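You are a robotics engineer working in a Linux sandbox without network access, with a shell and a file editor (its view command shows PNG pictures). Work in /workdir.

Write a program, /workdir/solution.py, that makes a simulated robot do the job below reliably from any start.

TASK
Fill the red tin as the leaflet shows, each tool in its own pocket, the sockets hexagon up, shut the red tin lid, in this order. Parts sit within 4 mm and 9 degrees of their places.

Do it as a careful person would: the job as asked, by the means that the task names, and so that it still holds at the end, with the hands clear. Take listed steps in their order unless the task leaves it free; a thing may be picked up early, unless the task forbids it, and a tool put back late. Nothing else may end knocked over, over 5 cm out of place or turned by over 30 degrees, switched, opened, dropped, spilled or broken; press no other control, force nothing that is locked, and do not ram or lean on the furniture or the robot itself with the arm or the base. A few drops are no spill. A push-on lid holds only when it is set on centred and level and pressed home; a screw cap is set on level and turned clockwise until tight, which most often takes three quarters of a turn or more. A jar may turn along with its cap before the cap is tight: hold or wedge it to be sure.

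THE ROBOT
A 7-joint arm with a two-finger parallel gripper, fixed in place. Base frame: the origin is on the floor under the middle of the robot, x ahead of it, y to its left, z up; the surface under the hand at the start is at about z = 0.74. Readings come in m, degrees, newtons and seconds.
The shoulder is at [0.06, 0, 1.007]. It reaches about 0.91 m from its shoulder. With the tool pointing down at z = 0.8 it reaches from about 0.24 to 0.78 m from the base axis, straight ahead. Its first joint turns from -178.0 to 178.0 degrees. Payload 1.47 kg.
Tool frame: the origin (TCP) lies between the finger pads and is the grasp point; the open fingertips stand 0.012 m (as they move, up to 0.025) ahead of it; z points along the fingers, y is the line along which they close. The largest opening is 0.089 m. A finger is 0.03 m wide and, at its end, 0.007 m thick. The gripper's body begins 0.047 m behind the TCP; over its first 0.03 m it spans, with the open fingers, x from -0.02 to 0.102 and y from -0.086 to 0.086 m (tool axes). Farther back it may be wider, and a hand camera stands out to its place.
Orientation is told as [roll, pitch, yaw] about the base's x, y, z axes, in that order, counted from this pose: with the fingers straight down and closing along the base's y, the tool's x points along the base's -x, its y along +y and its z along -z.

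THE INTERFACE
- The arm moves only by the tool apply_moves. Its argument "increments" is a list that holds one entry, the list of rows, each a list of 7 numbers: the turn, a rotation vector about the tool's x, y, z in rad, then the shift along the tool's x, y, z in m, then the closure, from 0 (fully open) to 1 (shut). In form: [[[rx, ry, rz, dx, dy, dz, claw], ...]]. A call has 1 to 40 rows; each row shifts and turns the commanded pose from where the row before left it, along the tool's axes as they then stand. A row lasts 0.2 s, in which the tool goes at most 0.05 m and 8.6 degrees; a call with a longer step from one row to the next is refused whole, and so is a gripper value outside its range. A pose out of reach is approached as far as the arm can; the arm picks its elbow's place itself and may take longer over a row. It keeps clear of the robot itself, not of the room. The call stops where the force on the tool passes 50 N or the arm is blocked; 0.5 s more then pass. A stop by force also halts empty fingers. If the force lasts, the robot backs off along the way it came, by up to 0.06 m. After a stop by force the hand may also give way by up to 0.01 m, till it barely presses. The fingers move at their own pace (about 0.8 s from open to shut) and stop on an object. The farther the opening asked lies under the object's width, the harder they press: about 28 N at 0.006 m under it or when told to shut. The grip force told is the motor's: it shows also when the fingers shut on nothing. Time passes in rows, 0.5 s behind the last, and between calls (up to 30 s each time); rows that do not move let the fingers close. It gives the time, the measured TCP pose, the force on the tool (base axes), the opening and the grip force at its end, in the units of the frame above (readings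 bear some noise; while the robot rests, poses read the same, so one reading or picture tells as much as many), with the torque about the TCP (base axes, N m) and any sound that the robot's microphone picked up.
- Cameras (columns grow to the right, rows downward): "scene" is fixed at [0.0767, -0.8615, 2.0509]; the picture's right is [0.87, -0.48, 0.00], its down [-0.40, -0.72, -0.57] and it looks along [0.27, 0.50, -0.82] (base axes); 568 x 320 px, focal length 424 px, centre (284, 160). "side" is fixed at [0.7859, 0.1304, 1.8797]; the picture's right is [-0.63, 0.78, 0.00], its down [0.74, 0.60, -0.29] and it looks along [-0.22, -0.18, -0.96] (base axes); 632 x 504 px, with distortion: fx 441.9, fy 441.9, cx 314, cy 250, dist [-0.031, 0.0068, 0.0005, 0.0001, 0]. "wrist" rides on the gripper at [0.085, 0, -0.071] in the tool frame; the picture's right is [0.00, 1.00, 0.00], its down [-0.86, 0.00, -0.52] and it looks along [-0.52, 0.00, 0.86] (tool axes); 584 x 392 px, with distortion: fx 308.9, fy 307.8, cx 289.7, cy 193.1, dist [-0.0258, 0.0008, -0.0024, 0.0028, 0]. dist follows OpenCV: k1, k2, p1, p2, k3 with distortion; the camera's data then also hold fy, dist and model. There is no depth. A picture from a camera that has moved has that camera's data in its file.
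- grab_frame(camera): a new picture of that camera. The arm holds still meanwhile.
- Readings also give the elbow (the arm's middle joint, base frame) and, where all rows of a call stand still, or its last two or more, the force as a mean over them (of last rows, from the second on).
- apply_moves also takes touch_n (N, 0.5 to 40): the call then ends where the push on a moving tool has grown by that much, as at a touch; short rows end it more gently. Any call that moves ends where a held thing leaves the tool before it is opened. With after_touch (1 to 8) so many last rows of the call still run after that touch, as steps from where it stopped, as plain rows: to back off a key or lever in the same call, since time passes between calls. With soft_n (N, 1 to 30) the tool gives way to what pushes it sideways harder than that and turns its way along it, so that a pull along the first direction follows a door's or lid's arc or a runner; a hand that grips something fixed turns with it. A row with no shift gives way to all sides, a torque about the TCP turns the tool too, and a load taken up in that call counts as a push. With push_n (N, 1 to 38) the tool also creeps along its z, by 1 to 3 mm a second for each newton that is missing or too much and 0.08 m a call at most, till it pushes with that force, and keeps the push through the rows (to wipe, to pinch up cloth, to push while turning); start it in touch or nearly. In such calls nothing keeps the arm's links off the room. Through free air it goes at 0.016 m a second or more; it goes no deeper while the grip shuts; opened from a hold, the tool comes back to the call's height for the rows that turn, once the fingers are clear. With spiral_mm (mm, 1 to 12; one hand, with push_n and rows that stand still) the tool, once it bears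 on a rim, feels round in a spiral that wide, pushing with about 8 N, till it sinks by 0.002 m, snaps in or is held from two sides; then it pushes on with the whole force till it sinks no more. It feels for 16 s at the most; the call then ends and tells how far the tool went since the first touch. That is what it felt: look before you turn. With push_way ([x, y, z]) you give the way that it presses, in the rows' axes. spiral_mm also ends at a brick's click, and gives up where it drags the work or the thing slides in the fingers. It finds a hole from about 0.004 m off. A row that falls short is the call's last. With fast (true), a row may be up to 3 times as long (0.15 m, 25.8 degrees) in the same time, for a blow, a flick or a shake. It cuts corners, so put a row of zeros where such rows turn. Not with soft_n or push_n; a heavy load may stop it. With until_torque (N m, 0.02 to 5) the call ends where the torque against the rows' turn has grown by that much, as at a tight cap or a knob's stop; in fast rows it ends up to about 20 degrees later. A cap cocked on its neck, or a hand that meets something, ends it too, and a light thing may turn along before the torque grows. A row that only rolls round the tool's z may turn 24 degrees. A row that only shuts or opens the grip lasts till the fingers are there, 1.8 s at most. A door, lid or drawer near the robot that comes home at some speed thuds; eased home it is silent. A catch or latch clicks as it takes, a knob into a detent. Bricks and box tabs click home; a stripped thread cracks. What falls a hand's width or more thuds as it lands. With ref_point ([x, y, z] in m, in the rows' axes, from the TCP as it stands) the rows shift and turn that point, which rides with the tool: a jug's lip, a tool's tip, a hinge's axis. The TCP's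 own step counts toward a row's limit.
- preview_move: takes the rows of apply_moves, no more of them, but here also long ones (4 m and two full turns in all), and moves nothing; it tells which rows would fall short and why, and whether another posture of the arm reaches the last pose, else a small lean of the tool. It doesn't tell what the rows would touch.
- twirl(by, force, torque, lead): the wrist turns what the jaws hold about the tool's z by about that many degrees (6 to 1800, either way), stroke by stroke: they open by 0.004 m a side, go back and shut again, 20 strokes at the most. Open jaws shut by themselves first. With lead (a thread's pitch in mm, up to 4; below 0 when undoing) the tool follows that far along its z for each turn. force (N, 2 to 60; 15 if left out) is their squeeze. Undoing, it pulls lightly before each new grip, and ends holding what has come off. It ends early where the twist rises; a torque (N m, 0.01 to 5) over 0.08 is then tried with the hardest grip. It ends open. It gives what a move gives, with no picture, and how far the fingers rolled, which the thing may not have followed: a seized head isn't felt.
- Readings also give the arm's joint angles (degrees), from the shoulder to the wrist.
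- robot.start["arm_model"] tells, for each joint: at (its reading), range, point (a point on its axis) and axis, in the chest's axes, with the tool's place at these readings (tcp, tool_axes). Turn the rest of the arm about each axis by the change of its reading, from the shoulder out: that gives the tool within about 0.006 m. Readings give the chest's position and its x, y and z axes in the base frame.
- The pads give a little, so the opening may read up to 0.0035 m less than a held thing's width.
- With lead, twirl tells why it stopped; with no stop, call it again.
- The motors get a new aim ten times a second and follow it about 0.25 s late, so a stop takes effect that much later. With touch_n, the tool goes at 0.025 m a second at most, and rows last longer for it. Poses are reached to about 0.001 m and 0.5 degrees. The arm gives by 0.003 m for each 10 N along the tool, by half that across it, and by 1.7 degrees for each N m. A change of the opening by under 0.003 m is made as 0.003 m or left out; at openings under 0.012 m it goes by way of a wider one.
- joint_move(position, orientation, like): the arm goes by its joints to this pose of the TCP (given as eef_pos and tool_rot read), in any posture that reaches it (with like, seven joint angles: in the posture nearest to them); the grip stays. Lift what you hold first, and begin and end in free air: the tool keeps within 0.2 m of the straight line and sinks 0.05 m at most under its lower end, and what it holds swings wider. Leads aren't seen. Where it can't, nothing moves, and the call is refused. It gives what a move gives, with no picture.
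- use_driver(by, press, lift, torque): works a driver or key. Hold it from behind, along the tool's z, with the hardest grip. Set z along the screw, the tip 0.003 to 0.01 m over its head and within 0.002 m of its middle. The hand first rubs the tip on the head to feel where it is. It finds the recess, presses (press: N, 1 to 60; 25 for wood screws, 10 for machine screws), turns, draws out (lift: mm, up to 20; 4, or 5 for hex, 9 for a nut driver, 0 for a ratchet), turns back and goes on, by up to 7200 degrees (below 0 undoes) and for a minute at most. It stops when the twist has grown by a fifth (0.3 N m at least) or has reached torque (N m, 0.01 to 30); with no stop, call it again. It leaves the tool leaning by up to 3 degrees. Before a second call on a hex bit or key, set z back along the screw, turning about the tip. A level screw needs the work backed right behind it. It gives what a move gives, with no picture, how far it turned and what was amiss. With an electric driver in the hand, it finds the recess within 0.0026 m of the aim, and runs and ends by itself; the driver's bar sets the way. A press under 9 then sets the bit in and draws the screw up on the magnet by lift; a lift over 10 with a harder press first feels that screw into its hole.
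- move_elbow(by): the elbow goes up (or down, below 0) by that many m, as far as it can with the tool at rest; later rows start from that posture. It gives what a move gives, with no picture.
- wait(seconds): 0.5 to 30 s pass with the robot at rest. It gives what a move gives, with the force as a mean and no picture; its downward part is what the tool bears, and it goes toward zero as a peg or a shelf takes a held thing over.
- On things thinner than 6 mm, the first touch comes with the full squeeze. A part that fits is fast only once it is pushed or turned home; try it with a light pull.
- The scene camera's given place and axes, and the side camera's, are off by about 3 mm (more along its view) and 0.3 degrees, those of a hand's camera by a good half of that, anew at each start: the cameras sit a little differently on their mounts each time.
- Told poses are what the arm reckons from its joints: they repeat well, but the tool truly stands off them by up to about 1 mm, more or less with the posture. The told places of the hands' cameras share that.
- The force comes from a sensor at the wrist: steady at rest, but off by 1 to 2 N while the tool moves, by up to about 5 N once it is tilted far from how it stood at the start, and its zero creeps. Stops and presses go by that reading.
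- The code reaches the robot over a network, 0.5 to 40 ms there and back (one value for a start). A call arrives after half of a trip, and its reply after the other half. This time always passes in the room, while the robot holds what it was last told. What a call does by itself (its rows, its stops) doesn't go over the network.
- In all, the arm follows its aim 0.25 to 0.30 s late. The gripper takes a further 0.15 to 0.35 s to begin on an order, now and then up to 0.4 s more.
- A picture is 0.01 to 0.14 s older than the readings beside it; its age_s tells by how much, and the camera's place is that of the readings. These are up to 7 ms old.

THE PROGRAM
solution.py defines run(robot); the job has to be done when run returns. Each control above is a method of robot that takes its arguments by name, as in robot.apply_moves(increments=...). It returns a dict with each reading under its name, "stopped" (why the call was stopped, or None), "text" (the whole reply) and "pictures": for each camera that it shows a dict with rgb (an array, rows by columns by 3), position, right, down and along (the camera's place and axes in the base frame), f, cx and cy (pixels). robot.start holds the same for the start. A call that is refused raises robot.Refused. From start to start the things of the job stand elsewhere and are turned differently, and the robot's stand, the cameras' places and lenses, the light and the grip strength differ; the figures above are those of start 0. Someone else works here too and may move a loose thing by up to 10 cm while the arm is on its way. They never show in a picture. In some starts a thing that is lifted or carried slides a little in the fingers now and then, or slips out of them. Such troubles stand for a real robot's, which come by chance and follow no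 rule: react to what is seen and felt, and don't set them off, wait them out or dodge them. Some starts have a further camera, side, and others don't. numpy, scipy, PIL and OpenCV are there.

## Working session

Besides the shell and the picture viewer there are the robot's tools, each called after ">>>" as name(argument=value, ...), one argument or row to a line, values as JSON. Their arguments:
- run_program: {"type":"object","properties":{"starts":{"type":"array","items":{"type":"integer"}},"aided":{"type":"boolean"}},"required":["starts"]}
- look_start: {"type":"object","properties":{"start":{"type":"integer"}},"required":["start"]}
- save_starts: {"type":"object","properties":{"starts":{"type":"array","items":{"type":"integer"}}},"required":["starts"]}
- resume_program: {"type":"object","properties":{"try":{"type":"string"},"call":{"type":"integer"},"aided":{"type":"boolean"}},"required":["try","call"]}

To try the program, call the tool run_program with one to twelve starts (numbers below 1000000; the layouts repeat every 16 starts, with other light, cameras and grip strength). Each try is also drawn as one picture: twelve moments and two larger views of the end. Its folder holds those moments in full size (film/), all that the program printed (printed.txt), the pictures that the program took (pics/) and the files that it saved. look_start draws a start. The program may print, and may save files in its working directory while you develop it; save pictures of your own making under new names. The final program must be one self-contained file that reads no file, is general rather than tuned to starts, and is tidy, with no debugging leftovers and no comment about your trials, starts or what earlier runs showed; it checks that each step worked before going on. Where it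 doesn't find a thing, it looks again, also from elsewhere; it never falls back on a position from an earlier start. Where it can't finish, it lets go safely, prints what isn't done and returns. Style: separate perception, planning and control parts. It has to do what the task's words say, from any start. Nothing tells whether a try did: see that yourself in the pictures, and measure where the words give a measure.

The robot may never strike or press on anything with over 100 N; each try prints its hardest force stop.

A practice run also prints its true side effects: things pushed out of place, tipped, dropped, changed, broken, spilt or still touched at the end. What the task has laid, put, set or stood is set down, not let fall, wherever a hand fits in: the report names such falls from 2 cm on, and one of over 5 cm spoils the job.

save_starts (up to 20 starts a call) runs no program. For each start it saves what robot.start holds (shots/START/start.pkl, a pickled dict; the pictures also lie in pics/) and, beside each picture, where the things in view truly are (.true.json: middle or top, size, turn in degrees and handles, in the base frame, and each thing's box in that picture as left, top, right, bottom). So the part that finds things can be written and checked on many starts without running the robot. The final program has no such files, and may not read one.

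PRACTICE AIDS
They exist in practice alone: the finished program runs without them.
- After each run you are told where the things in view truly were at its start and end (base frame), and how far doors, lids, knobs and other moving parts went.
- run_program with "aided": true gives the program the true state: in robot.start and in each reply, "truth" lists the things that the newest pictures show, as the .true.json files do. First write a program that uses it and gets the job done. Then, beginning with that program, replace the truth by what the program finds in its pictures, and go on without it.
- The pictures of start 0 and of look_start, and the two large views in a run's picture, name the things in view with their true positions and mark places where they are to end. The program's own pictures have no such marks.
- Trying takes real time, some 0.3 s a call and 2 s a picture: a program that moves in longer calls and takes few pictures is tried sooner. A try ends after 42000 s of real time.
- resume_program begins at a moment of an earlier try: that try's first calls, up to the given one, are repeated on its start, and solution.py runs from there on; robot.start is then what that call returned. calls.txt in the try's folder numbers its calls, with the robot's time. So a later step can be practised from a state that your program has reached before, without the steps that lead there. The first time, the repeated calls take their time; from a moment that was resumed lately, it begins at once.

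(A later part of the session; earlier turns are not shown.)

>>> run_program(
  starts=[112,113,115,118,120,122,125,126],
  aided=true,
)

```text
start 112: the program ran to its end; ended at 1419 s after 741 calls; force stops 0; side effects: none; picture: runs/021_start112/film.png
truly, at the start (base frame, m): twenty-two millimetre chrome socket middle [0.747, 0.106, 0.767], turned -126.0 degrees; nineteen millimetre chrome socket middle [0.411, -0.107, 0.755], turned -107.0 degrees; seventeen millimetre chrome socket middle [0.51, -0.003, 0.767], turned -30.0 degrees; fifteen millimetre chrome socket middle [0.628, -0.056, 0.767], turned 8.0 degrees; fourteen millimetre chrome socket middle [0.452, 0.172, 0.755], turned -54.0 degrees; thirteen millimetre chrome socket middle [0.519, 0.152, 0.749], turned -180.0 degrees; twelve millimetre chrome socket middle [0.659, 0.023, 0.767], turned -32.0 degrees; eleven millimetre chrome socket middle [0.726, -0.052, 0.767], turned -166.0 degrees; ten millimetre chrome socket middle [0.474, 0.043, 0.767], turned -7.0 degrees; red cross bit middle [0.692, -0.017, 0.769], turned -90.0 degrees; yellow hex bit middle [0.692, 0.103, 0.769], turned -90.0 degrees; green star bit middle [0.692, 0.013, 0.769], turned -90.0 degrees; blue flat bit middle [0.692, -0.047, 0.769], turned -90.0 degrees; orange square bit middle [0.692, 0.043, 0.769], turned -90.0 degrees; white triangle bit middle [0.692, 0.073, 0.769], turned -90.0 degrees; large knurled ratchet middle [0.581, -0.432, 0.771], turned 0.0 degrees
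truly, at the end (base frame, m): twenty-two millimetre chrome socket middle [0.613, -0.112, 0.772], turned -97.0 degrees; nineteen millimetre chrome socket middle [0.614, -0.149, 0.772], turned -107.0 degrees; seventeen millimetre chrome socket middle [0.614, -0.185, 0.772], turned -30.0 degrees; fifteen millimetre chrome socket middle [0.614, -0.217, 0.772], turned -7.0 degrees; fourteen millimetre chrome socket middle [0.614, -0.248, 0.772], turned -65.0 degrees; thirteen millimetre chrome socket middle [0.613, -0.276, 0.772], turned 163.0 degrees; twelve millimetre chrome socket middle [0.613, -0.304, 0.772], turned -122.0 degrees; eleven millimetre chrome socket middle [0.613, -0.332, 0.772], turned -167.0 degrees; ten millimetre chrome socket middle [0.613, -0.358, 0.772], turned -7.0 degrees; blue flat bit middle [0.539, -0.309, 0.774], turned -90.0 degrees; orange square bit middle [0.539, -0.334, 0.774], turned -91.0 degrees; white triangle bit middle [0.539, -0.358, 0.774], turned -90.0 degrees; large knurled ratchet middle [0.57, -0.189, 0.775], turned -90.0 degrees; small knurled ratchet middle [0.536, -0.168, 0.776], turned 90.0 degrees; long chrome extension middle [0.504, -0.171, 0.769], turned -90.0 degrees; short chrome extension middle [0.503, -0.311, 0.769], turned -90.0 degrees
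truly, parts that move: red tin lid turns from 0 (shut) to 130 (open) degrees: 130 at the start, 130 to 130 on the way, 130 at the end
Not in the tin: yellow bit
The lid is not shut.

start 113: the program ran to its end; ended at 1415 s after 760 calls; force stops 0; side effects: none; picture: runs/021_start113/film.png
truly, at the start (base frame, m): twenty-two millimetre chrome socket middle [0.633, 0.149, 0.767], turned 73.0 degrees; nineteen millimetre chrome socket middle [0.421, 0.204, 0.755], turned -83.0 degrees; seventeen millimetre chrome socket middle [0.421, 0.091, 0.755], turned -4.0 degrees; fifteen millimetre chrome socket middle [0.724, 0.073, 0.767], turned 16.0 degrees; fourteen millimetre chrome socket middle [0.487, 0.252, 0.75], turned 179.0 degrees; thirteen millimetre chrome socket middle [0.559, 0.135, 0.767], turned -90.0 degrees; twelve millimetre chrome socket middle [0.592, 0.207, 0.767], turned -19.0 degrees; eleven millimetre chrome socket middle [0.596, 0.059, 0.767], turned -139.0 degrees; ten millimetre chrome socket middle [0.487, 0.157, 0.767], turned -166.0 degrees; red cross bit middle [0.692, 0.083, 0.769], turned -90.0 degrees; yellow hex bit middle [0.692, 0.203, 0.769], turned -90.0 degrees; green star bit middle [0.692, 0.113, 0.769], turned -90.0 degrees; blue flat bit middle [0.692, 0.053, 0.769], turned -90.0 degrees; orange square bit middle [0.692, 0.143, 0.769], turned -90.0 degrees; white triangle bit middle [0.692, 0.173, 0.769], turned -90.0 degrees; large knurled ratchet middle [0.58, -0.332, 0.771], turned 0.0 degrees
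truly, at the end (base frame, m): twenty-two millimetre chrome socket middle [0.614, -0.012, 0.772], turned 73.0 degrees; nineteen millimetre chrome socket middle [0.613, -0.05, 0.772], turned -83.0 degrees; seventeen millimetre chrome socket middle [0.614, -0.085, 0.772], turned -4.0 degrees; fifteen millimetre chrome socket middle [0.613, -0.117, 0.772], turned 31.0 degrees; fourteen millimetre chrome socket middle [0.613, -0.148, 0.772], turned 50.0 degrees; thirteen millimetre chrome socket middle [0.614, -0.177, 0.772], turned -90.0 degrees; twelve millimetre chrome socket middle [0.613, -0.205, 0.772], turned -19.0 degrees; eleven millimetre chrome socket middle [0.613, -0.233, 0.772], turned -139.0 degrees; ten millimetre chrome socket middle [0.613, -0.258, 0.772], turned -165.0 degrees; large knurled ratchet middle [0.57, -0.088, 0.775], turned -90.0 degrees; long chrome extension middle [0.504, -0.072, 0.769], turned -90.0 degrees; short chrome extension middle [0.503, -0.212, 0.769], turned -90.0 degrees; red tin lid middle [0.555, -0.132, 0.791], turned to -0.0 degrees (shut 0.0, open 130.0); red tin middle [0.555, -0.132, 0.762], turned -90.0 degrees; grey work board middle [0.617, -0.132, 0.752], turned -90.0 degrees
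truly, parts that move: red tin lid turns from 0 (shut) to 130 (open) degrees: 130 at the start, -0 to 130 on the way, -0 at the end

start 115: the program ran to its end; ended at 1375 s after 712 calls; force stops 0; side effects: none; picture: runs/021_start115/film.png
truly, at the start (base frame, m): twenty-two millimetre chrome socket middle [0.747, 0.088, 0.767], turned -70.0 degrees; nineteen millimetre chrome socket middle [0.42, -0.037, 0.753], turned 95.0 degrees; seventeen millimetre chrome socket middle [0.421, 0.078, 0.755], turned 146.0 degrees; fifteen millimetre chrome socket middle [0.638, 0.03, 0.767], turned 134.0 degrees; fourteen millimetre chrome socket middle [0.508, 0.096, 0.767], turned 11.0 degrees; thirteen millimetre chrome socket middle [0.524, -0.003, 0.767], turned -128.0 degrees; twelve millimetre chrome socket middle [0.751, 0.188, 0.755], turned 66.0 degrees; eleven millimetre chrome socket middle [0.659, -0.018, 0.767], turned 33.0 degrees; ten millimetre chrome socket middle [0.482, 0.21, 0.755], turned -173.0 degrees; red cross bit middle [0.692, 0.033, 0.769], turned -90.0 degrees; yellow hex bit middle [0.692, 0.153, 0.769], turned -90.0 degrees; green star bit middle [0.692, 0.063, 0.769], turned -90.0 degrees; blue flat bit middle [0.692, 0.003, 0.769], turned -90.0 degrees; orange square bit middle [0.692, 0.093, 0.769], turned -90.0 degrees; white triangle bit middle [0.692, 0.123, 0.769], turned -90.0 degrees; large knurled ratchet middle [0.581, -0.382, 0.771], turned 0.0 degrees
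truly, at the end (base frame, m): twenty-two millimetre chrome socket middle [0.613, -0.062, 0.772], turned -41.0 degrees; nineteen millimetre chrome socket middle [0.613, -0.1, 0.772], turned 29.0 degrees; seventeen millimetre chrome socket middle [0.612, -0.134, 0.772], turned 146.0 degrees; fifteen millimetre chrome socket middle [0.613, -0.167, 0.772], turned 134.0 degrees; fourteen millimetre chrome socket middle [0.613, -0.197, 0.772], turned 11.0 degrees; thirteen millimetre chrome socket middle [0.613, -0.227, 0.772], turned -117.0 degrees; twelve millimetre chrome socket middle [0.613, -0.255, 0.772], turned 80.0 degrees; eleven millimetre chrome socket middle [0.613, -0.281, 0.772], turned 38.0 degrees; ten millimetre chrome socket middle [0.613, -0.308, 0.772], turned 172.0 degrees; large knurled ratchet middle [0.57, -0.139, 0.775], turned -90.0 degrees; small knurled ratchet middle [0.535, -0.119, 0.776], turned 90.0 degrees; long chrome extension middle [0.504, -0.123, 0.769], turned -90.0 degrees; short chrome extension middle [0.503, -0.262, 0.769], turned -89.0 degrees; red tin lid middle [0.555, -0.182, 0.791], turned to -0.0 degrees (shut 0.0, open 130.0); red tin middle [0.555, -0.182, 0.762], turned -90.0 degrees; grey work board middle [0.617, -0.182, 0.752], turned -90.0 degrees
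truly, parts that move: red tin lid turns from 0 (shut) to 130 (open) degrees: 130 at the start, -0 to 130 on the way, -0 at the end

start 118: the program ran to its end; ended at 2298 s after 1285 calls; force stops 1, the hardest at 50 N; side effects: none; picture: runs/021_start118/film.png
truly, at the start (base frame, m): twenty-two millimetre chrome socket middle [0.748, 0.286, 0.767], turned 51.0 degrees; nineteen millimetre chrome socket middle [0.533, 0.232, 0.767], turned -72.0 degrees; seventeen millimetre chrome socket middle [0.42, 0.168, 0.755], turned -32.0 degrees; fifteen millimetre chrome socket middle [0.594, 0.168, 0.767], turned -82.0 degrees; fourteen millimetre chrome socket middle [0.471, 0.301, 0.767], turned 33.0 degrees; thirteen millimetre chrome socket middle [0.52, 0.344, 0.755], turned -50.0 degrees; twelve millimetre chrome socket middle [0.658, 0.201, 0.767], turned 88.0 degrees; eleven millimetre chrome socket middle [0.731, 0.182, 0.767], turned 117.0 degrees; ten millimetre chrome socket middle [0.434, 0.258, 0.755], turned 83.0 degrees; yellow hex bit middle [0.692, 0.303, 0.769], turned -90.0 degrees; green star bit middle [0.692, 0.213, 0.769], turned -90.0 degrees; blue flat bit middle [0.692, 0.153, 0.769], turned -90.0 degrees; orange square bit middle [0.692, 0.243, 0.769], turned -90.0 degrees; white triangle bit middle [0.692, 0.273, 0.769], turned -90.0 degrees; large knurled ratchet middle [0.581, -0.232, 0.771], turned 0.0 degrees; small knurled ratchet middle [0.569, -0.284, 0.772], turned 0.0 degrees
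truly, at the end (base frame, m): twenty-two millimetre chrome socket middle [0.613, 0.088, 0.772], turned 50.0 degrees; nineteen millimetre chrome socket middle [0.613, 0.051, 0.772], turned -73.0 degrees; seventeen millimetre chrome socket middle [0.613, 0.016, 0.772], turned -36.0 degrees; fifteen millimetre chrome socket middle [0.614, -0.017, 0.772], turned -82.0 degrees; fourteen millimetre chrome socket middle [0.613, -0.047, 0.772], turned 32.0 degrees; thirteen millimetre chrome socket middle [0.613, -0.077, 0.772], turned -50.0 degrees; twelve millimetre chrome socket middle [0.613, -0.105, 0.772], turned 178.0 degrees; eleven millimetre chrome socket middle [0.613, -0.132, 0.772], turned 72.0 degrees; ten millimetre chrome socket middle [0.613, -0.158, 0.772], turned 83.0 degrees; yellow hex bit middle [0.571, -0.134, 0.774], turned -89.0 degrees; blue flat bit middle [0.539, -0.109, 0.774], turned -91.0 degrees; large knurled ratchet middle [0.57, 0.012, 0.775], turned -90.0 degrees; small knurled ratchet middle [0.536, 0.032, 0.776], turned 90.0 degrees; long chrome extension middle [0.504, 0.029, 0.769], turned -90.0 degrees; short chrome extension middle [0.503, -0.111, 0.769], turned -90.0 degrees; red tin lid middle [0.555, -0.032, 0.791], turned to -0.0 degrees (shut 0.0, open 130.0)
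truly, parts that move: red tin lid turns from 0 (shut) to 130 (open) degrees: 130 at the start, -0 to 130 on the way, -0 at the end

start 120: the program ran to its end; ended at 1190 s after 627 calls; force stops 0; side effects: none; picture: runs/021_start120/film.png
truly, at the start (base frame, m): twenty-two millimetre chrome socket middle [0.653, 0.114, 0.767], turned -158.0 degrees; nineteen millimetre chrome socket middle [0.421, -0.292, 0.755], turned 82.0 degrees; seventeen millimetre chrome socket middle [0.408, -0.117, 0.755], turned 29.0 degrees; fifteen millimetre chrome socket middle [0.619, -0.023, 0.767], turned -90.0 degrees; fourteen millimetre chrome socket middle [0.491, 0.153, 0.755], turned 25.0 degrees; thirteen millimetre chrome socket middle [0.443, -0.227, 0.755], turned -55.0 degrees; twelve millimetre chrome socket middle [0.734, 0.004, 0.767], turned 149.0 degrees; eleven millimetre chrome socket middle [0.58, -0.049, 0.767], turned -176.0 degrees; ten millimetre chrome socket middle [0.499, 0.035, 0.767], turned -90.0 degrees; red cross bit middle [0.692, -0.017, 0.769], turned -90.0 degrees; yellow hex bit middle [0.692, 0.103, 0.769], turned -90.0 degrees; green star bit middle [0.692, 0.013, 0.769], turned -90.0 degrees; blue flat bit middle [0.692, -0.047, 0.769], turned -90.0 degrees; orange square bit middle [0.692, 0.043, 0.769], turned -90.0 degrees; white triangle bit middle [0.692, 0.073, 0.769], turned -90.0 degrees; large knurled ratchet middle [0.607, -0.412, 0.766], turned -2.0 degrees
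truly, at the end (base frame, m): twenty-two millimetre chrome socket middle [0.613, -0.112, 0.772], turned -173.0 degrees; nineteen millimetre chrome socket middle [0.614, -0.149, 0.772], turned 82.0 degrees; seventeen millimetre chrome socket middle [0.613, -0.184, 0.772], turned 29.0 degrees; fifteen millimetre chrome socket middle [0.613, -0.217, 0.772], turned -75.0 degrees; fourteen millimetre chrome socket middle [0.613, -0.247, 0.772], turned 25.0 degrees; thirteen millimetre chrome socket middle [0.613, -0.276, 0.772], turned -58.0 degrees; twelve millimetre chrome socket middle [0.613, -0.305, 0.772], turned 150.0 degrees; eleven millimetre chrome socket middle [0.613, -0.331, 0.772], turned 169.0 degrees; ten millimetre chrome socket middle [0.613, -0.358, 0.772], turned -90.0 degrees; large knurled ratchet middle [0.569, -0.189, 0.775], turned -90.0 degrees; small knurled ratchet middle [0.536, -0.169, 0.776], turned 90.0 degrees; long chrome extension middle [0.503, -0.172, 0.769], turned -90.0 degrees; short chrome extension middle [0.503, -0.311, 0.769], turned -90.0 degrees; red tin lid middle [0.555, -0.232, 0.791], turned to -0.0 degrees (shut 0.0, open 130.0); red tin middle [0.555, -0.232, 0.762], turned -90.0 degrees; grey work board middle [0.617, -0.232, 0.752], turned -90.0 degrees
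truly, parts that move: red tin lid turns from 0 (shut) to 130 (open) degrees: 130 at the start, -0 to 130 on the way, -0 at the end

start 122: the program ran to its end; ended at 1226 s after 653 calls; force stops 0; side effects: none; picture: runs/021_start122/film.png
truly, at the start (base frame, m): twenty-two millimetre chrome socket middle [0.782, 0.161, 0.767], turned 140.0 degrees; nineteen millimetre chrome socket middle [0.508, 0.071, 0.767], turned 72.0 degrees; seventeen millimetre chrome socket middle [0.609, 0.193, 0.767], turned -90.0 degrees; fifteen millimetre chrome socket middle [0.786, 0.077, 0.767], turned -44.0 degrees; fourteen millimetre chrome socket middle [0.547, 0.241, 0.755], turned 107.0 degrees; thirteen millimetre chrome socket middle [0.597, 0.043, 0.767], turned 118.0 degrees; twelve millimetre chrome socket middle [0.707, 0.165, 0.767], turned 88.0 degrees; eleven millimetre chrome socket middle [0.62, 0.084, 0.767], turned 5.0 degrees; ten millimetre chrome socket middle [0.476, 0.133, 0.755], turned -29.0 degrees; red cross bit middle [0.742, 0.083, 0.769], turned -90.0 degrees; green star bit middle [0.742, 0.113, 0.769], turned -90.0 degrees; blue flat bit middle [0.742, 0.053, 0.769], turned -90.0 degrees; large knurled ratchet middle [0.631, -0.332, 0.771], turned 0.0 degrees; small knurled ratchet middle [0.619, -0.384, 0.772], turned 0.0 degrees; long chrome extension middle [0.617, -0.427, 0.765], turned 0.0 degrees; short chrome extension middle [0.597, -0.538, 0.747], turned -22.0 degrees
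truly, at the end (base frame, m): twenty-two millimetre chrome socket middle [0.663, -0.012, 0.772], turned 140.0 degrees; nineteen millimetre chrome socket middle [0.663, -0.05, 0.772], turned 72.0 degrees; seventeen millimetre chrome socket middle [0.663, -0.084, 0.772], turned -90.0 degrees; fifteen millimetre chrome socket middle [0.663, -0.116, 0.772], turned -74.0 degrees; fourteen millimetre chrome socket middle [0.663, -0.147, 0.772], turned 107.0 degrees; thirteen millimetre chrome socket middle [0.663, -0.177, 0.772], turned 118.0 degrees; twelve millimetre chrome socket middle [0.662, -0.204, 0.772], turned 178.0 degrees; eleven millimetre chrome socket middle [0.664, -0.232, 0.772], turned 4.0 degrees; ten millimetre chrome socket middle [0.662, -0.258, 0.772], turned -29.0 degrees; large knurled ratchet middle [0.62, -0.089, 0.775], turned -90.0 degrees; small knurled ratchet middle [0.586, -0.068, 0.776], turned 90.0 degrees; long chrome extension middle [0.554, -0.072, 0.769], turned -90.0 degrees; short chrome extension middle [0.552, -0.211, 0.769], turned -90.0 degrees; red tin lid middle [0.605, -0.132, 0.791], turned to -0.0 degrees (shut 0.0, open 130.0); red tin middle [0.605, -0.132, 0.762], turned -90.0 degrees; grey work board middle [0.667, -0.132, 0.752], turned -90.0 degrees
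truly, parts that move: red tin lid turns from 0 (shut) to 130 (open) degrees: 130 at the start, -0 to 130 on the way, -0 at the end

start 125: the program ran to its end; ended at 1645 s after 886 calls; force stops 0; side effects: none; picture: runs/021_start125/film.png
truly, at the start (base frame, m): twenty-two millimetre chrome socket middle [0.659, 0.1, 0.767], turned 10.0 degrees; nineteen millimetre chrome socket middle [0.406, 0.101, 0.755], turned -132.0 degrees; seventeen millimetre chrome socket middle [0.539, 0.19, 0.767], turned -64.0 degrees; fifteen millimetre chrome socket middle [0.74, 0.073, 0.767], turned -91.0 degrees; fourteen millimetre chrome socket middle [0.487, 0.156, 0.767], turned -51.0 degrees; thirteen millimetre chrome socket middle [0.423, -0.045, 0.755], turned -107.0 degrees; twelve millimetre chrome socket middle [0.756, 0.258, 0.749], turned 179.0 degrees; eleven millimetre chrome socket middle [0.559, 0.077, 0.767], turned -90.0 degrees; ten millimetre chrome socket middle [0.433, 0.202, 0.755], turned -50.0 degrees; yellow hex bit middle [0.692, 0.203, 0.769], turned -90.0 degrees; orange square bit middle [0.692, 0.143, 0.769], turned -90.0 degrees; white triangle bit middle [0.692, 0.173, 0.769], turned -90.0 degrees; large knurled ratchet middle [0.581, -0.332, 0.771], turned 0.0 degrees; small knurled ratchet middle [0.569, -0.384, 0.772], turned 0.0 degrees; long chrome extension middle [0.567, -0.427, 0.765], turned 0.0 degrees; short chrome extension middle [0.487, -0.522, 0.753], turned 82.0 degrees
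truly, at the end (base frame, m): twenty-two millimetre chrome socket middle [0.614, -0.012, 0.772], turned -35.0 degrees; nineteen millimetre chrome socket middle [0.613, -0.05, 0.772], turned -135.0 degrees; seventeen millimetre chrome socket middle [0.614, -0.084, 0.772], turned -48.0 degrees; fifteen millimetre chrome socket middle [0.613, -0.117, 0.772], turned -97.0 degrees; fourteen millimetre chrome socket middle [0.614, -0.147, 0.772], turned -51.0 degrees; thirteen millimetre chrome socket middle [0.613, -0.176, 0.772], turned -107.0 degrees; twelve millimetre chrome socket middle [0.613, -0.204, 0.772], turned 40.0 degrees; eleven millimetre chrome socket middle [0.613, -0.232, 0.772], turned -95.0 degrees; ten millimetre chrome socket middle [0.613, -0.259, 0.772], turned -62.0 degrees; large knurled ratchet middle [0.57, -0.089, 0.775], turned -90.0 degrees; small knurled ratchet middle [0.536, -0.068, 0.776], turned 90.0 degrees; long chrome extension middle [0.503, -0.073, 0.769], turned -90.0 degrees; short chrome extension middle [0.503, -0.211, 0.769], turned -90.0 degrees; red tin lid middle [0.555, -0.132, 0.791], turned to -0.0 degrees (shut 0.0, open 130.0); red tin middle [0.555, -0.132, 0.762], turned -90.0 degrees; grey work board middle [0.617, -0.132, 0.752], turned -90.0 degrees
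truly, parts that move: red tin lid turns from 0 (shut) to 130 (open) degrees: 130 at the start, -0 to 130 on the way, -0 at the end

start 126: the program ran to its end; ended at 1290 s after 687 calls; force stops 0; side effects: none; picture: runs/021_start126/film.png
truly, at the start (base frame, m): twenty-two millimetre chrome socket middle [0.65, 0.076, 0.767], turned 156.0 degrees; nineteen millimetre chrome socket middle [0.423, -0.025, 0.755], turned 73.0 degrees; seventeen millimetre chrome socket middle [0.459, 0.05, 0.767], turned 26.0 degrees; fifteen millimetre chrome socket middle [0.745, 0.045, 0.767], turned -85.0 degrees; fourteen millimetre chrome socket middle [0.49, 0.22, 0.755], turned -165.0 degrees; thirteen millimetre chrome socket middle [0.417, -0.071, 0.755], turned -41.0 degrees; twelve millimetre chrome socket middle [0.745, 0.114, 0.767], turned -98.0 degrees; eleven millimetre chrome socket middle [0.596, 0.037, 0.767], turned -58.0 degrees; ten millimetre chrome socket middle [0.441, 0.214, 0.755], turned 124.0 degrees; red cross bit middle [0.692, 0.033, 0.769], turned -90.0 degrees; yellow hex bit middle [0.692, 0.153, 0.769], turned -90.0 degrees; green star bit middle [0.692, 0.063, 0.769], turned -90.0 degrees; blue flat bit middle [0.692, 0.003, 0.769], turned -90.0 degrees; orange square bit middle [0.692, 0.093, 0.769], turned -90.0 degrees; white triangle bit middle [0.692, 0.123, 0.769], turned -90.0 degrees; large knurled ratchet middle [0.581, -0.382, 0.771], turned 0.0 degrees
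truly, at the end (base frame, m): twenty-two millimetre chrome socket middle [0.613, -0.062, 0.772], turned -173.0 degrees; nineteen millimetre chrome socket middle [0.614, -0.099, 0.772], turned 73.0 degrees; seventeen millimetre chrome socket middle [0.613, -0.135, 0.772], turned 27.0 degrees; fourteen millimetre chrome socket middle [0.613, -0.197, 0.772], turned -136.0 degrees; thirteen millimetre chrome socket middle [0.613, -0.226, 0.772], turned -40.0 degrees; eleven millimetre chrome socket middle [0.613, -0.282, 0.772], turned -58.0 degrees; ten millimetre chrome socket middle [0.614, -0.308, 0.772], turned 109.0 degrees; large knurled ratchet middle [0.57, -0.139, 0.775], turned -90.0 degrees; small knurled ratchet middle [0.535, -0.117, 0.776], turned 90.0 degrees; long chrome extension middle [0.503, -0.122, 0.769], turned -90.0 degrees; short chrome extension middle [0.503, -0.261, 0.769], turned -90.0 degrees; red tin lid middle [0.555, -0.182, 0.791], turned to -0.0 degrees (shut 0.0, open 130.0); red tin middle [0.555, -0.182, 0.762], turned -90.0 degrees; grey work board middle [0.617, -0.182, 0.752], turned -90.0 degrees
truly, parts that move: red tin lid turns from 0 (shut) to 130 (open) degrees: 130 at the start, -0 to 130 on the way, -0 at the end
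```

```bash
cd /workdir && ls runs | tail -20 && cat dev/an.sh && cat dev/sh.sh && dev/an.sh runs/021*
```

```text
017_start75
018_start68
018_start71
018_start75
019_start82
019_start85
019_start87
020_start105
020_start108
020_start111
020_start96
020_start99
021_start112
021_start113
021_start115
021_start118
021_start120
021_start122
021_start125
021_start126
#!/bin/sh
# anomalies of runs
for d in "$@"; do echo "== $d"; grep '^##' $d/log.txt | cut -c4- | sed 's/ mm socket/s/g; s/  */ /g; s/\[ /[/g' | python3 -c "
import sys,re
last=None;n=0
for l in sys.stdin:
    bad=any(w in l for w in ('SETBACK','NOTHING','NOPLAN','NOTSEATED','REFUTED','END','False','None','CRASH','CUT OFF','REPORT')) or re.match(r'lower short ([2-9]|\d\d)',l) or (l.startswith('survey') and last)
    if l.startswith('survey'): last=1; l=l[:110]+'\n'
    if bad:
        n+=1
        if n<${MAXL:-25} or 'END' in l: print(l.rstrip()[:1000 if 'CRASH' in l else 170])
"; done
#!/bin/sh
# condensed ## log with picture numbers
grep -E '^##|pic ' $1/log.txt | sed 's/^## //; s/ mm socket/s/g; s/  */ /g; s/\[ /[/g; s/ax \[0.0, 0.0, 1.0\] //' | awk '/ pic /{if($2=="pic"){printf "p%s ",$3; next}} {print}' | cut -c1-${W:-190}
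== runs/021_start112
lower short 11.2
lower short 10.0
SETBACK yellowbit the arm fell short of its way (stopped in row 9: the held thing left the tool; the commanded pose is now the measured one) call 396 pic 111 ['travel', '
survey 9 loose, 9 missing, rough: large rat[27 -199]; long exte[-127 -236]; small rat[15 -252]; short ext[-57
plan_step NOPLAN red bit [114. 204.7 -14.1] ax [0.26, -0.97, 0.0] | true yellow bit e [1. 0.6 1. ] yaw 15.0 tilt 90
lower short 9.8
lower short 8.7
lower short 9.1
lower short 8.0
plan_step NOPLAN red bit [114. 204.7 -14.1] ax [0.26, -0.97, 0.0] | true yellow bit e [1. 0.6 1. ] yaw 15.0 tilt 90
lower short 3.8
in_its_seat NOTSEATED checkseat yellow bit [16. -102. 5.] ax [0.0, 0.0, 1.0] | true red bit e [1. -23.7 1.1] yaw -76.0 tilt 0
survey 1 loose, 1 missing, rough: red bit[114 205] (5s)
plan_step NOPLAN red bit [113.9 204.9 -14. ] ax [0.26, -0.97, 0.01] | true yellow bit e [0.9 0.8 1.2] yaw 15.0 tilt 90
plan_step NOPLAN red bit [113.9 204.9 -14. ] ax [0.26, -0.97, 0.01] | true yellow bit e [0.9 0.8 1.2] yaw 15.0 tilt 90
in_its_seat NOTSEATED checkseat yellow bit [16. -102. 5.] ax [0.0, 0.0, 1.0] | true red bit e [1. -23.7 1.1] yaw -76.0 tilt 0
END 741 calls 212 pics 1419.3 s
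== runs/021_start113
lower short 10.8
lower short 6.7
lower short 4.0
lower short 6.7
lower short 5.7
lower short 7.2
lower short 2.8
lower short 6.8
lower short 5.6
lower short 7.8
lower short 3.3
lower short 7.8
lower short 6.8
SETBACK largeratc the tool does not go into its pocket call 519 pic 136 ['insert', 'carry_out', 'put_away', '_put2']
in_its_seat NOTSEATED checkseat large ratchet [14.1 43.1 -1. ] ax [-0.0, -1.0, 0.0] | true 17s e [-45.2 -3.7 -4.2] yaw -4.0 tilt 0
lower short 5.7
in_its_seat NOTSEATED checkseat short extension [-51.9 -79.5 -0.3] ax [0.0, 1.0, 0.0] | true blue bit e [-36.4 -1.2 -5.5] yaw -90.0 tilt 0
survey 1 loose, 1 missing, rough: short ext[-51 -75] (5s)
END 760 calls 199 pics 1415.2 s
== runs/021_start115
lower short 8.3
lower short 8.3
END 712 calls 183 pics 1374.7 s
== runs/021_start118
confirm REFUTED 22s [192.8 318.2 -2.3] ax [0.0, 0.0, 1.0] | true white bit e [55.8 13.4 -2.3] yaw -90.0 tilt 0 27.3/0.2
SETBACK 22mmsocke the tool is no longer where it was seen call 122 pic 48 ['pick_up', 'carry_out', 'put_away', '_put2']
study 3 views NOTHING at [192.8 318.2 -2.3]
survey 19 loose, 19 missing, rough: long exte[12 -295]; large rat[25 -199]; small rat[14 -252]; short ext[-151
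lower short 10.1
lower short 10.9
lower short 10.0
SETBACK redbit the arm fell short of its way (stopped in row 17: the held thing left the tool; the commanded pose is now the measured one) call 417 pic 123 ['travel', 'go
in_its_seat NOTSEATED checkseat red bit [16. -78. 5.] ax [0.0, 0.0, 1.0] | true 12s e [-42.1 -4.7 2. ] yaw 178.0 tilt 0
survey 10 loose, 10 missing, rough: long exte[12 -295]; large rat[25 -199]; small rat[14 -252]; short ext[-151
lower short 9.5
lower short 9.2
lower short 9.4
lower short 9.1
lower short 9.1
lower short 8.9
lower short 9.2
SETBACK whitebit the arm fell short of its way (stopped in row 8: the held thing left the tool; the commanded pose is now the measured one) call 631 pic 172 ['travel', 'g
survey 5 loose, 5 missing, rough: long exte[12 -295]; large rat[25 -199]; small rat[14 -252]; short ext[-151 -
SETBACK whitebit the fingers did not close on the tool as they should call 684 pic 191 ['pick_up', 'carry_out', 'put_away', '_put2']
SETBACK whitebit the fingers did not close on the tool as they should call 704 pic 196 ['pick_up', 'carry_out', 'put_away', '_put2']
SETBACK whitebit the fingers did not close on the tool as they should call 726 pic 201 ['pick_up', 'carry_out', 'put_away', '_put2']
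SETBACK whitebit the fingers did not close on the tool as they should call 751 pic 206 ['pick_up', 'carry_out', 'put_away', '_put2']
survey 5 loose, 5 missing, rough: long exte[12 -295]; large rat[25 -199]; small rat[14 -252]; short ext[-151 -
END 1285 calls 368 pics 2298.3 s
== runs/021_start120
lower short 10.6
lower short 9.1
lower short 9.3
END 627 calls 164 pics 1190.4 s
== runs/021_start122
lower short 8.9
lower short 8.7
SETBACK shortexte there is no clear way for the arm call 557 pic 149 ['go', 'look_at', 'look_closely', 'study']
END 653 calls 169 pics 1225.6 s
== runs/021_start125
SETBACK 22mmsocke the arm fell short of its way (stopped in row 5: the held thing left the tool; the commanded pose is now the measured one) call 149 pic 54 ['travel', 's
survey 19 loose, 19 missing, rough: long exte[12 -295]; large rat[26 -199]; small rat[14 -252]; short ext[-68
lower short 2.0
lower short 2.3
SETBACK 17mmsocke the arm fell short of its way (stopped in row 8: the held thing left the tool; the commanded pose is now the measured one) call 278 pic 91 ['travel', 'g
survey 17 loose, 17 missing, rough: long exte[12 -295]; large rat[26 -199]; small rat[14 -252]; short ext[-68
lower short 10.8
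lower short 10.7
lower short 9.5
lower short 3.7
SETBACK yellowbit the arm fell short of its way (stopped in row 9: the held thing left the tool; the commanded pose is now the measured one) call 526 pic 156 ['travel', '
survey 9 loose, 9 missing, rough: long exte[12 -295]; large rat[26 -199]; small rat[14 -252]; short ext[-68 -3
lower short 8.9
lower short 8.1
END 886 calls 242 pics 1645.1 s
== runs/021_start126
lower short 11.3
confirm REFUTED 13s [-138.3 110.9 -14.3] ax [0.0, 0.0, 1.0] | true 13s e [45.6 23.8 0.3] yaw -41.0 tilt 0 16.5/0.1
SETBACK 13mmsocke the tool is no longer where it was seen call 237 pic 74 ['pick_up', 'carry_out', 'put_away', '_put2']
study 3 views NOTHING at [-138.3 110.9 -14.3]
survey 14 loose, 14 missing, rough: large rat[26 -199]; long exte[12 -295]; small rat[14 -252]; short ext[-71
lower short 11.1
lower short 9.7
lower short 9.0
lower short 8.0
lower short 9.1
lower short 8.1
lower short 5.4
END 687 calls 185 pics 1290.4 s
```

```bash
cd /workdir && wc -l src/* && cat src/s_job.py
```

```text
  143 src/a_geometry.py
  162 src/b_kit.py
  187 src/c_views.py
  179 src/d_evidence.py
  188 src/e_parts.py
  196 src/f_details.py
  389 src/p_planning.py
   96 src/r_arm.py
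  337 src/s_job.py
   74 src/t_lid.py
 1951 total
# ======================================================================================
# Control: the job
# ======================================================================================

HOME = Pose(np.array([0.52, 0.0, 1.12]), attitude(180, 20))
STEPS_PER_TOOL = 12
TOUCH = 3.0
# Camera places over the tin, with the tool's yaw and pitch, that tell the camera's mount from the tin's place.
CALIBRATION_VIEWS = (((0, 0, 0.22), 180, 15), ((-0.015, -0.14, 0.18), 90, 0), ((-0.015, -0.02, 0.18), 90, 0),
                     ((-0.015, 0.04, 0.18), 270, 0), ((-0.015, 0.16, 0.18), 270, 0))
SURVEY_PLACES = ([(0.14, 0.24), (0.14, 0.42)] + [(-0.03, v) for v in (0.44, 0.22, 0, -0.22, -0.44)]
                 + [(0.14, -0.24), (0.14, -0.42)] + [(-0.2, v) for v in (-0.44, -0.22, 0, 0.22, 0.44)])


class Job:
    """Keeps track of where the tools are and brings them into the tin one by one."""

    def __init__(self, robot):
        self.arm = Arm(robot)
        self.bench = None
        self.loose, self.seated = [], {}
        self.held = None            # the part between the fingers, in the tool's frame
        self.vain_surveys = 0

    @property
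    def tin(self):
        return self.bench.tin

    @property
    def missing(self):
        return [kind for kind in LEAFLET_ORDER if kind not in self.seated]

    def parts(self, but=None):
        return [sighting.part for sighting in self.loose if sighting is not but] + list(self.seated.values())

    def scene(self, but=None, lid_angle=LID_OPEN):
        return Scene(self.tin, self.parts(but), self.bench.fittings, lid_angle)

    # ---------------------------------------------------------------------- moving about

    def go(self, goal, scene=None, opening=None):
        """Travel to a tool pose, the empty fingers opening as given on the way."""
        arm, scene = self.arm, scene or self.scene()
        widest = max(arm.opening, opening or 0)
        if self.held is None and 25 < arm.swivel < 70:
            arm.raise_elbow()
        way = scene.route(arm.aim, goal, widest, self.held)
        if self.held is None and (way is None or arm.swivel > 35):
            arm.travel(scene.route(arm.aim, HOME, arm.opening) or [arm.aim.moved(UP * 0.12)])
            arm.unwind(HOME)
            way = scene.route(HOME, goal, opening or widest)
        if way is None:
            raise Setback("there is no clear way for the arm")
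        arm.travel(way, opening=opening)

    def look_at(self, target, directions, distance, count=1):
        """So many views of a place, from the first directions that the camera can get to and that lie well apart."""
        views, taken, scene = [], [], self.scene()
        for direction in directions:
            if len(views) < count and all(angle_between(direction, other) > 17 for other in taken):
                tool = scene.lookout(target, direction, distance, self.arm.aim)
                if tool is not None:
                    with suppress(Setback):
                        self.go(tool, scene, FULL_OPENING)
                        views.append(self.arm.look())
                        taken.append(direction)
        return views

    def look_closely(self, sighting):
        """Views from round a standing part, or across and along a lying one; from new sides after a failed grip."""
        part, anew = sighting.part, turn(UP, 20 * len(sighting.failed_grips))
        if part.standing:
            directions = sight_lines(anew @ self.tin.x, (100, 180, -100, 45, -45, 140, -140, 0))
            return self.look_at(part.pose.p + UP * 0.01, directions, 0.165, 3)
        directions = sight_lines(anew @ part.pose.y, (0, 90, 180, 270, 45, 135, 225, 315))
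        return self.look_at(part.pose.p, directions, 0.21 if part.kind.half_length > 0.05 else 0.165, 4)

    def look_into_tin(self, place, distance):
        return self.look_at(self.tin.point(place), sight_lines(self.tin.x, (-140, 70, 140, -70, 180), 0.6), distance, 2)

    # ---------------------------------------------------------------------- finding things

    def get_bearings(self):
        """Find the tin, and measure its place together with the hand camera's mount."""
        arm = self.arm
        arm.set_opening(FULL_OPENING)
        for shift in ((0, 0, 0), (0, -0.15, 0), (0, 0.15, 0), (-0.08, -0.3, 0), (-0.08, 0.3, 0), (0.04, 0, -0.06)):
            arm.unwind(HOME.moved(shift))
            tin = find_tin(arm.look())
            if tin is None:
                continue
            self.bench, views = Bench(tin), []
            for camera, yaw, pitch in CALIBRATION_VIEWS:
                axes = tin.R @ attitude(yaw, pitch)
                with suppress(Setback):
                    self.go(Pose(tin.point(camera) - axes @ CAMERA_MOUNT, axes))
                    views.append(arm.look())
            _, tin, misfit = calibrate(views, tin)
            if misfit < 0.6:
                self.bench = Bench(tin)
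                arm.mount, tin, _ = calibrate(views, tin, self.feel_foam())
                self.bench = Bench(tin, tints=foam_tints([View(v.picture, v.opening, arm.mount) for v in views], tin))
                return
        raise Setback("the tin was not found")

    def feel_foam(self):
        """The foam's height by touch, or None if nothing is felt about where it was seen."""
        spot = Pose(self.tin.point((0, -0.045, fingertip_reach(0))), self.tin.R @ attitude(270))
        self.go(spot.moved(UP * 0.03), opening=0)
        self.arm.shift(-UP * 0.02)
        left = self.arm.feel(spot.moved(-UP * 6 * MM), TOUCH, 2 * MM)
        height = self.arm.pose.p[2] - fingertip_reach(0)
        self.arm.shift(UP * 0.04)
        return height if 0 < left < 12 * MM else None

    def survey(self):
        """Look over the whole table for tools that are not accounted for; each time from other places."""
        offset = 0.06 * circle(3)[self.vain_surveys % 3] * (self.vain_surveys > 0)
        height = 0.3 - 0.03 * self.vain_surveys
        directions = [UP] + sight_lines(-self.tin.x, (0, 60, -60), 0.3)
        views = [view for u, v in SURVEY_PLACES
                 for view in self.look_at(self.tin.point((u, v, TABLE_W)) + offset, directions, height)]
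        if not self.bench.fittings:
            self.bench = replace(self.bench, wood=wood_tone(views, self.tin))
            self.bench = replace(self.bench, fittings=find_fittings([Evidence(view, self.bench) for view in views], self.tin))
        found = find_parts(views, self.bench, WORK_AREA, self.missing, self.parts())
        self.loose += [Sighting(match.part) for match in found]

    def study(self, sighting):
        """Replace a sighting by what a close look shows there."""
        views = self.look_closely(sighting)
        self.loose.remove(sighting)
        closer = study(views, self.bench, sighting.part.pose.p, self.missing, self.parts()) if views else None
        if closer:
            self.loose.append(replace(closer, failed_grips=sighting.failed_grips))

    def study_all(self, wanted):
        for sighting in sorted(self.loose, key=lambda s: s.part.pose.p[1]):
            if wanted(sighting.part) and not sighting.studied:
                self.study(sighting)

    def take_stock(self, kind):
        """The missing kinds that this one could be mistaken for, and close sightings of them."""
        def alike(other):
            return other is kind or (kind.upright and other.family == kind.family)

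        kinds, surveyed = list(filter(alike, self.missing)), False
        while True:
            self.study_all(lambda part: alike(part.kind))
            sightings = [sighting for sighting in self.loose if alike(sighting.part.kind)]
            if len([s for s in sightings if len(s.failed_grips) < 4]) >= len(kinds):
                self.vain_surveys = 0
                return kinds, sightings
            self.vain_surveys += surveyed
            if self.vain_surveys >= 4:
                return kinds, sightings
            if self.vain_surveys == 1:
                self.study_all(lambda part: True)       # it may have been taken for a tool of another family
            if self.vain_surveys == 2:
                self.loose = [s for s in self.loose if s.given_up]
            self.survey()
            surveyed = True

    # ---------------------------------------------------------------------- handling a tool

    def pick_up(self, sighting, transfer):
        """Take the part; False if the last look before the grip gives reason to think again."""
        arm, seen_at = self.arm, sighting.part.pose.p
        self.go(transfer.pick.moved(-transfer.pick.z * APPROACH), self.scene(sighting), transfer.opening)
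        if not confirm(arm.look(), self.bench, sighting, self.parts(sighting)):
            raise Setback("the tool is no longer where it was seen")
        if transfer.to_seat and self.choose(transfer.part.kind) is not sighting:
            return False
        shift = sighting.part.pose.p - seen_at
        if arm.feel(transfer.pick.moved(shift), TOUCH, 4 * MM) > 2.5 * MM:
            raise Setback("the fingers met something on their way to the tool")
        if transfer.part.kind.family == "bit" and not transfer.part.standing:
            self.skim_ground()
        arm.set_opening(0)
        if abs(arm.opening - transfer.width) > (1.5 if transfer.to_seat else 4) * MM:
            arm.set_opening(transfer.opening)
            raise Setback("the fingers did not close on the tool as they should")
        self.held = gripped(transfer.part.kind, arm.pose.inverse() @ transfer.part.pose.moved(shift))
        self.loose.remove(sighting)
        arm.shift(UP * LIFT)
        return True

    def skim_ground(self):
        """Feel for the ground under the fingertips and stop just above it, so that they get under a thin part's middle."""
        arm, planned = self.arm, self.arm.aim
        touched = arm.feel(planned.moved(-UP * 4 * MM), TOUCH, 1.5 * MM) > 0
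        arm.travel([arm.aim.moved(UP * 1.3 * MM) if touched else planned])

    def lower(self, tool, step=2.5 * MM):
        """Lower the load until it or a finger is borne; returns how far that is above the given pose."""
        self.arm.feel(tool.moved(-UP * 5 * MM), TOUCH, step)
        if self.arm.opening < 3 * MM:
            raise Setback("the tool slipped out of the fingers")
        return self.arm.pose.p[2] - tool.p[2]

    def release(self):
        part, self.held = Part(self.held.kind, self.arm.pose @ self.held.pose), None
        self.arm.set_opening(self.arm.opening + RELEASE_ROOM)
        self.arm.shift(UP * 0.035)
        return part

    def set_down(self, place):
        """Set the load down on bare ground; it will be looked at afresh."""
        self.go(place.moved(UP * ABOVE))
        self.arm.shift(UP * (8 * MM - ABOVE))
        self.lower(place, 2 * MM)
        self.loose.append(Sighting(self.release()))

    def insert(self, transfer):
        """Put the load into its pocket, feeling round for it if need be, and let go."""
        arm, kind = self.arm, self.held.kind
        self.go(transfer.place.moved(UP * ABOVE))
        marks = [index for index, colour in enumerate([None] * len(SOCKETS) + list(RING_TABLE))
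                 if all(other.colour != colour for other in self.seated)]
        goal = relocate_tin(arm.look(), self.tin, marks) @ self.tin.inverse() @ transfer.goal
        place = transfer.place.moved(goal.p - (transfer.place @ self.held.pose).p)
        depth = kind.sink - (transfer.goal.p - self.tin.point(kind.seat.p))[2]

        def tap(offset):
            arm.travel([place.moved(offset + UP * (depth + 4 * MM))], 0.012)
            return self.lower(place.moved(offset))

        offsets, shorts = search_offsets(kind, goal), []
        for offset in offsets:
            shorts.append(tap(offset))
            if shorts[-1] < (depth - 3 * MM if kind.upright else 1.6 * MM):
                break
        else:
            offset = offsets[np.argmin(shorts)]
            shorts.append(tap(offset))
            if shorts[-1] > 3 * MM:
                arm.shift(UP * LIFT)
                raise Setback("the tool does not go into its pocket")
        if shorts[-1] > 1.6 * MM:
            arm.feel(place.moved(offset), 12, 2 * MM)
        self.release()

    def check_seat(self, kind):
        """Look into a pocket and note whether its tool is there."""
        part = Part(kind, self.tin @ kind.seat)
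        self.seated.pop(kind, None)
        others = self.parts()
        views = self.look_into_tin(kind.seat.p, 0.21 if kind.half_length > 0.05 else 0.18)
        if views and in_its_seat(views, self.bench, kind, others):
            self.seated[kind] = part
        return kind in self.seated

    def let_go(self):
        """After a setback: set down what is still held, on bare ground if it can be, and lift the hand clear."""
        arm = self.arm
        if self.held is not None and arm.opening > 3 * MM:
            with suppress(Setback):
                part = Part(self.held.kind, arm.pose @ self.held.pose)
                place = next(iter(refuges(self.scene(), arm.aim, part, arm.opening)), None)
                if place is not None:
                    self.set_down(place)
        if self.held is not None and arm.opening > 3 * MM:
            with suppress(Setback):
                self.lower(Pose(np.r_[arm.aim.p[:2], self.tin.p[2] + TABLE_W], arm.aim.R))
                self.loose.append(Sighting(self.release()))
        if self.held is not None:
            for sighting in self.loose:
                sighting.studied &= bool(np.linalg.norm((sighting.part.pose.p - arm.pose.p)[:2]) > 0.05)
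        self.held = None
        with suppress(Setback):
            arm.shift(UP * max(self.tin.p[2] + 0.07 - arm.aim.p[2], 0))

    def choose(self, kind):
        """The sighting to handle next for the sake of this kind. Fallen sockets are stood up before any is sized."""
        kinds, sightings = self.take_stock(kind)
        fallen = [s for s in sightings if kind.family == "socket" and s.part.fallen and not s.given_up]
        return fallen[0] if fallen else identify(sightings, kinds, self.bench).get(kind)

    def carry_out(self, sighting, transfer):
        """Make one transfer; True if the part may now be in its pocket."""
        try:
            if not self.pick_up(sighting, transfer):
                return False
            if transfer.to_seat:
                self.insert(transfer)
            else:
                self.set_down(transfer.place)
            return transfer.to_seat
        except Setback:
            sighting.studied = False
            sighting.failed_grips.append(transfer.pick)
            lost_at_seat = self.held is not None and np.linalg.norm(self.arm.pose.p - transfer.place.p) < 0.05
            self.let_go()
            return lost_at_seat and transfer.to_seat

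    def put_away(self, kind):
        """Bring one tool into its pocket, by way of as many other moves as that takes."""
        for sighting in self.loose:
            sighting.out_of_reach = False
        for _ in range(STEPS_PER_TOOL):
            sighting = self.choose(kind)
            if sighting is None or sighting.given_up:
                return
            part = sighting.part if sighting.part.fallen else Part(kind, sighting.part.pose)
            if part.kind is kind and part.at_home(self.tin):
                self.loose.remove(sighting)
                self.seated[kind] = part
                return
            self.study_all(lambda other: np.linalg.norm(other.pose.p - part.pose.p) < 0.05 and other.kind.upright)
            transfer = plan_step(self.scene(sighting), HOME, part, sighting.failed_grips)
            sighting.out_of_reach = transfer is None
            if transfer and self.carry_out(sighting, transfer) and self.check_seat(kind):
                return

    def fill(self):
        """Go through the leaflet's steps, then over the tin, and make up for what is amiss."""
        for _ in range(2):
            for step in LEAFLET_STEPS:
                for kind in step * 2:       # what was hemmed in at first may be free once the others have gone
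                    if kind not in self.seated:
                        self.put_away(kind)
            self.check_tin()
            if not self.missing:
                return
            self.loose, self.vain_surveys = [], 0

    def check_tin(self):
        """Look over the whole tin, and more closely into each pocket that does not seem to hold its tool."""
        for middle in (-0.08, 0.08):
            views = self.look_into_tin((0, middle, 0), 0.23)
            for kind in LEAFLET_ORDER:
                if (kind.seat.p[1] > 0) == (middle > 0):
                    others = [part for part in self.seated.values() if part.kind is not kind]
                    if kind not in self.seated or not views or not in_its_seat(views, self.bench, kind, others):
                        self.check_seat(kind)
```

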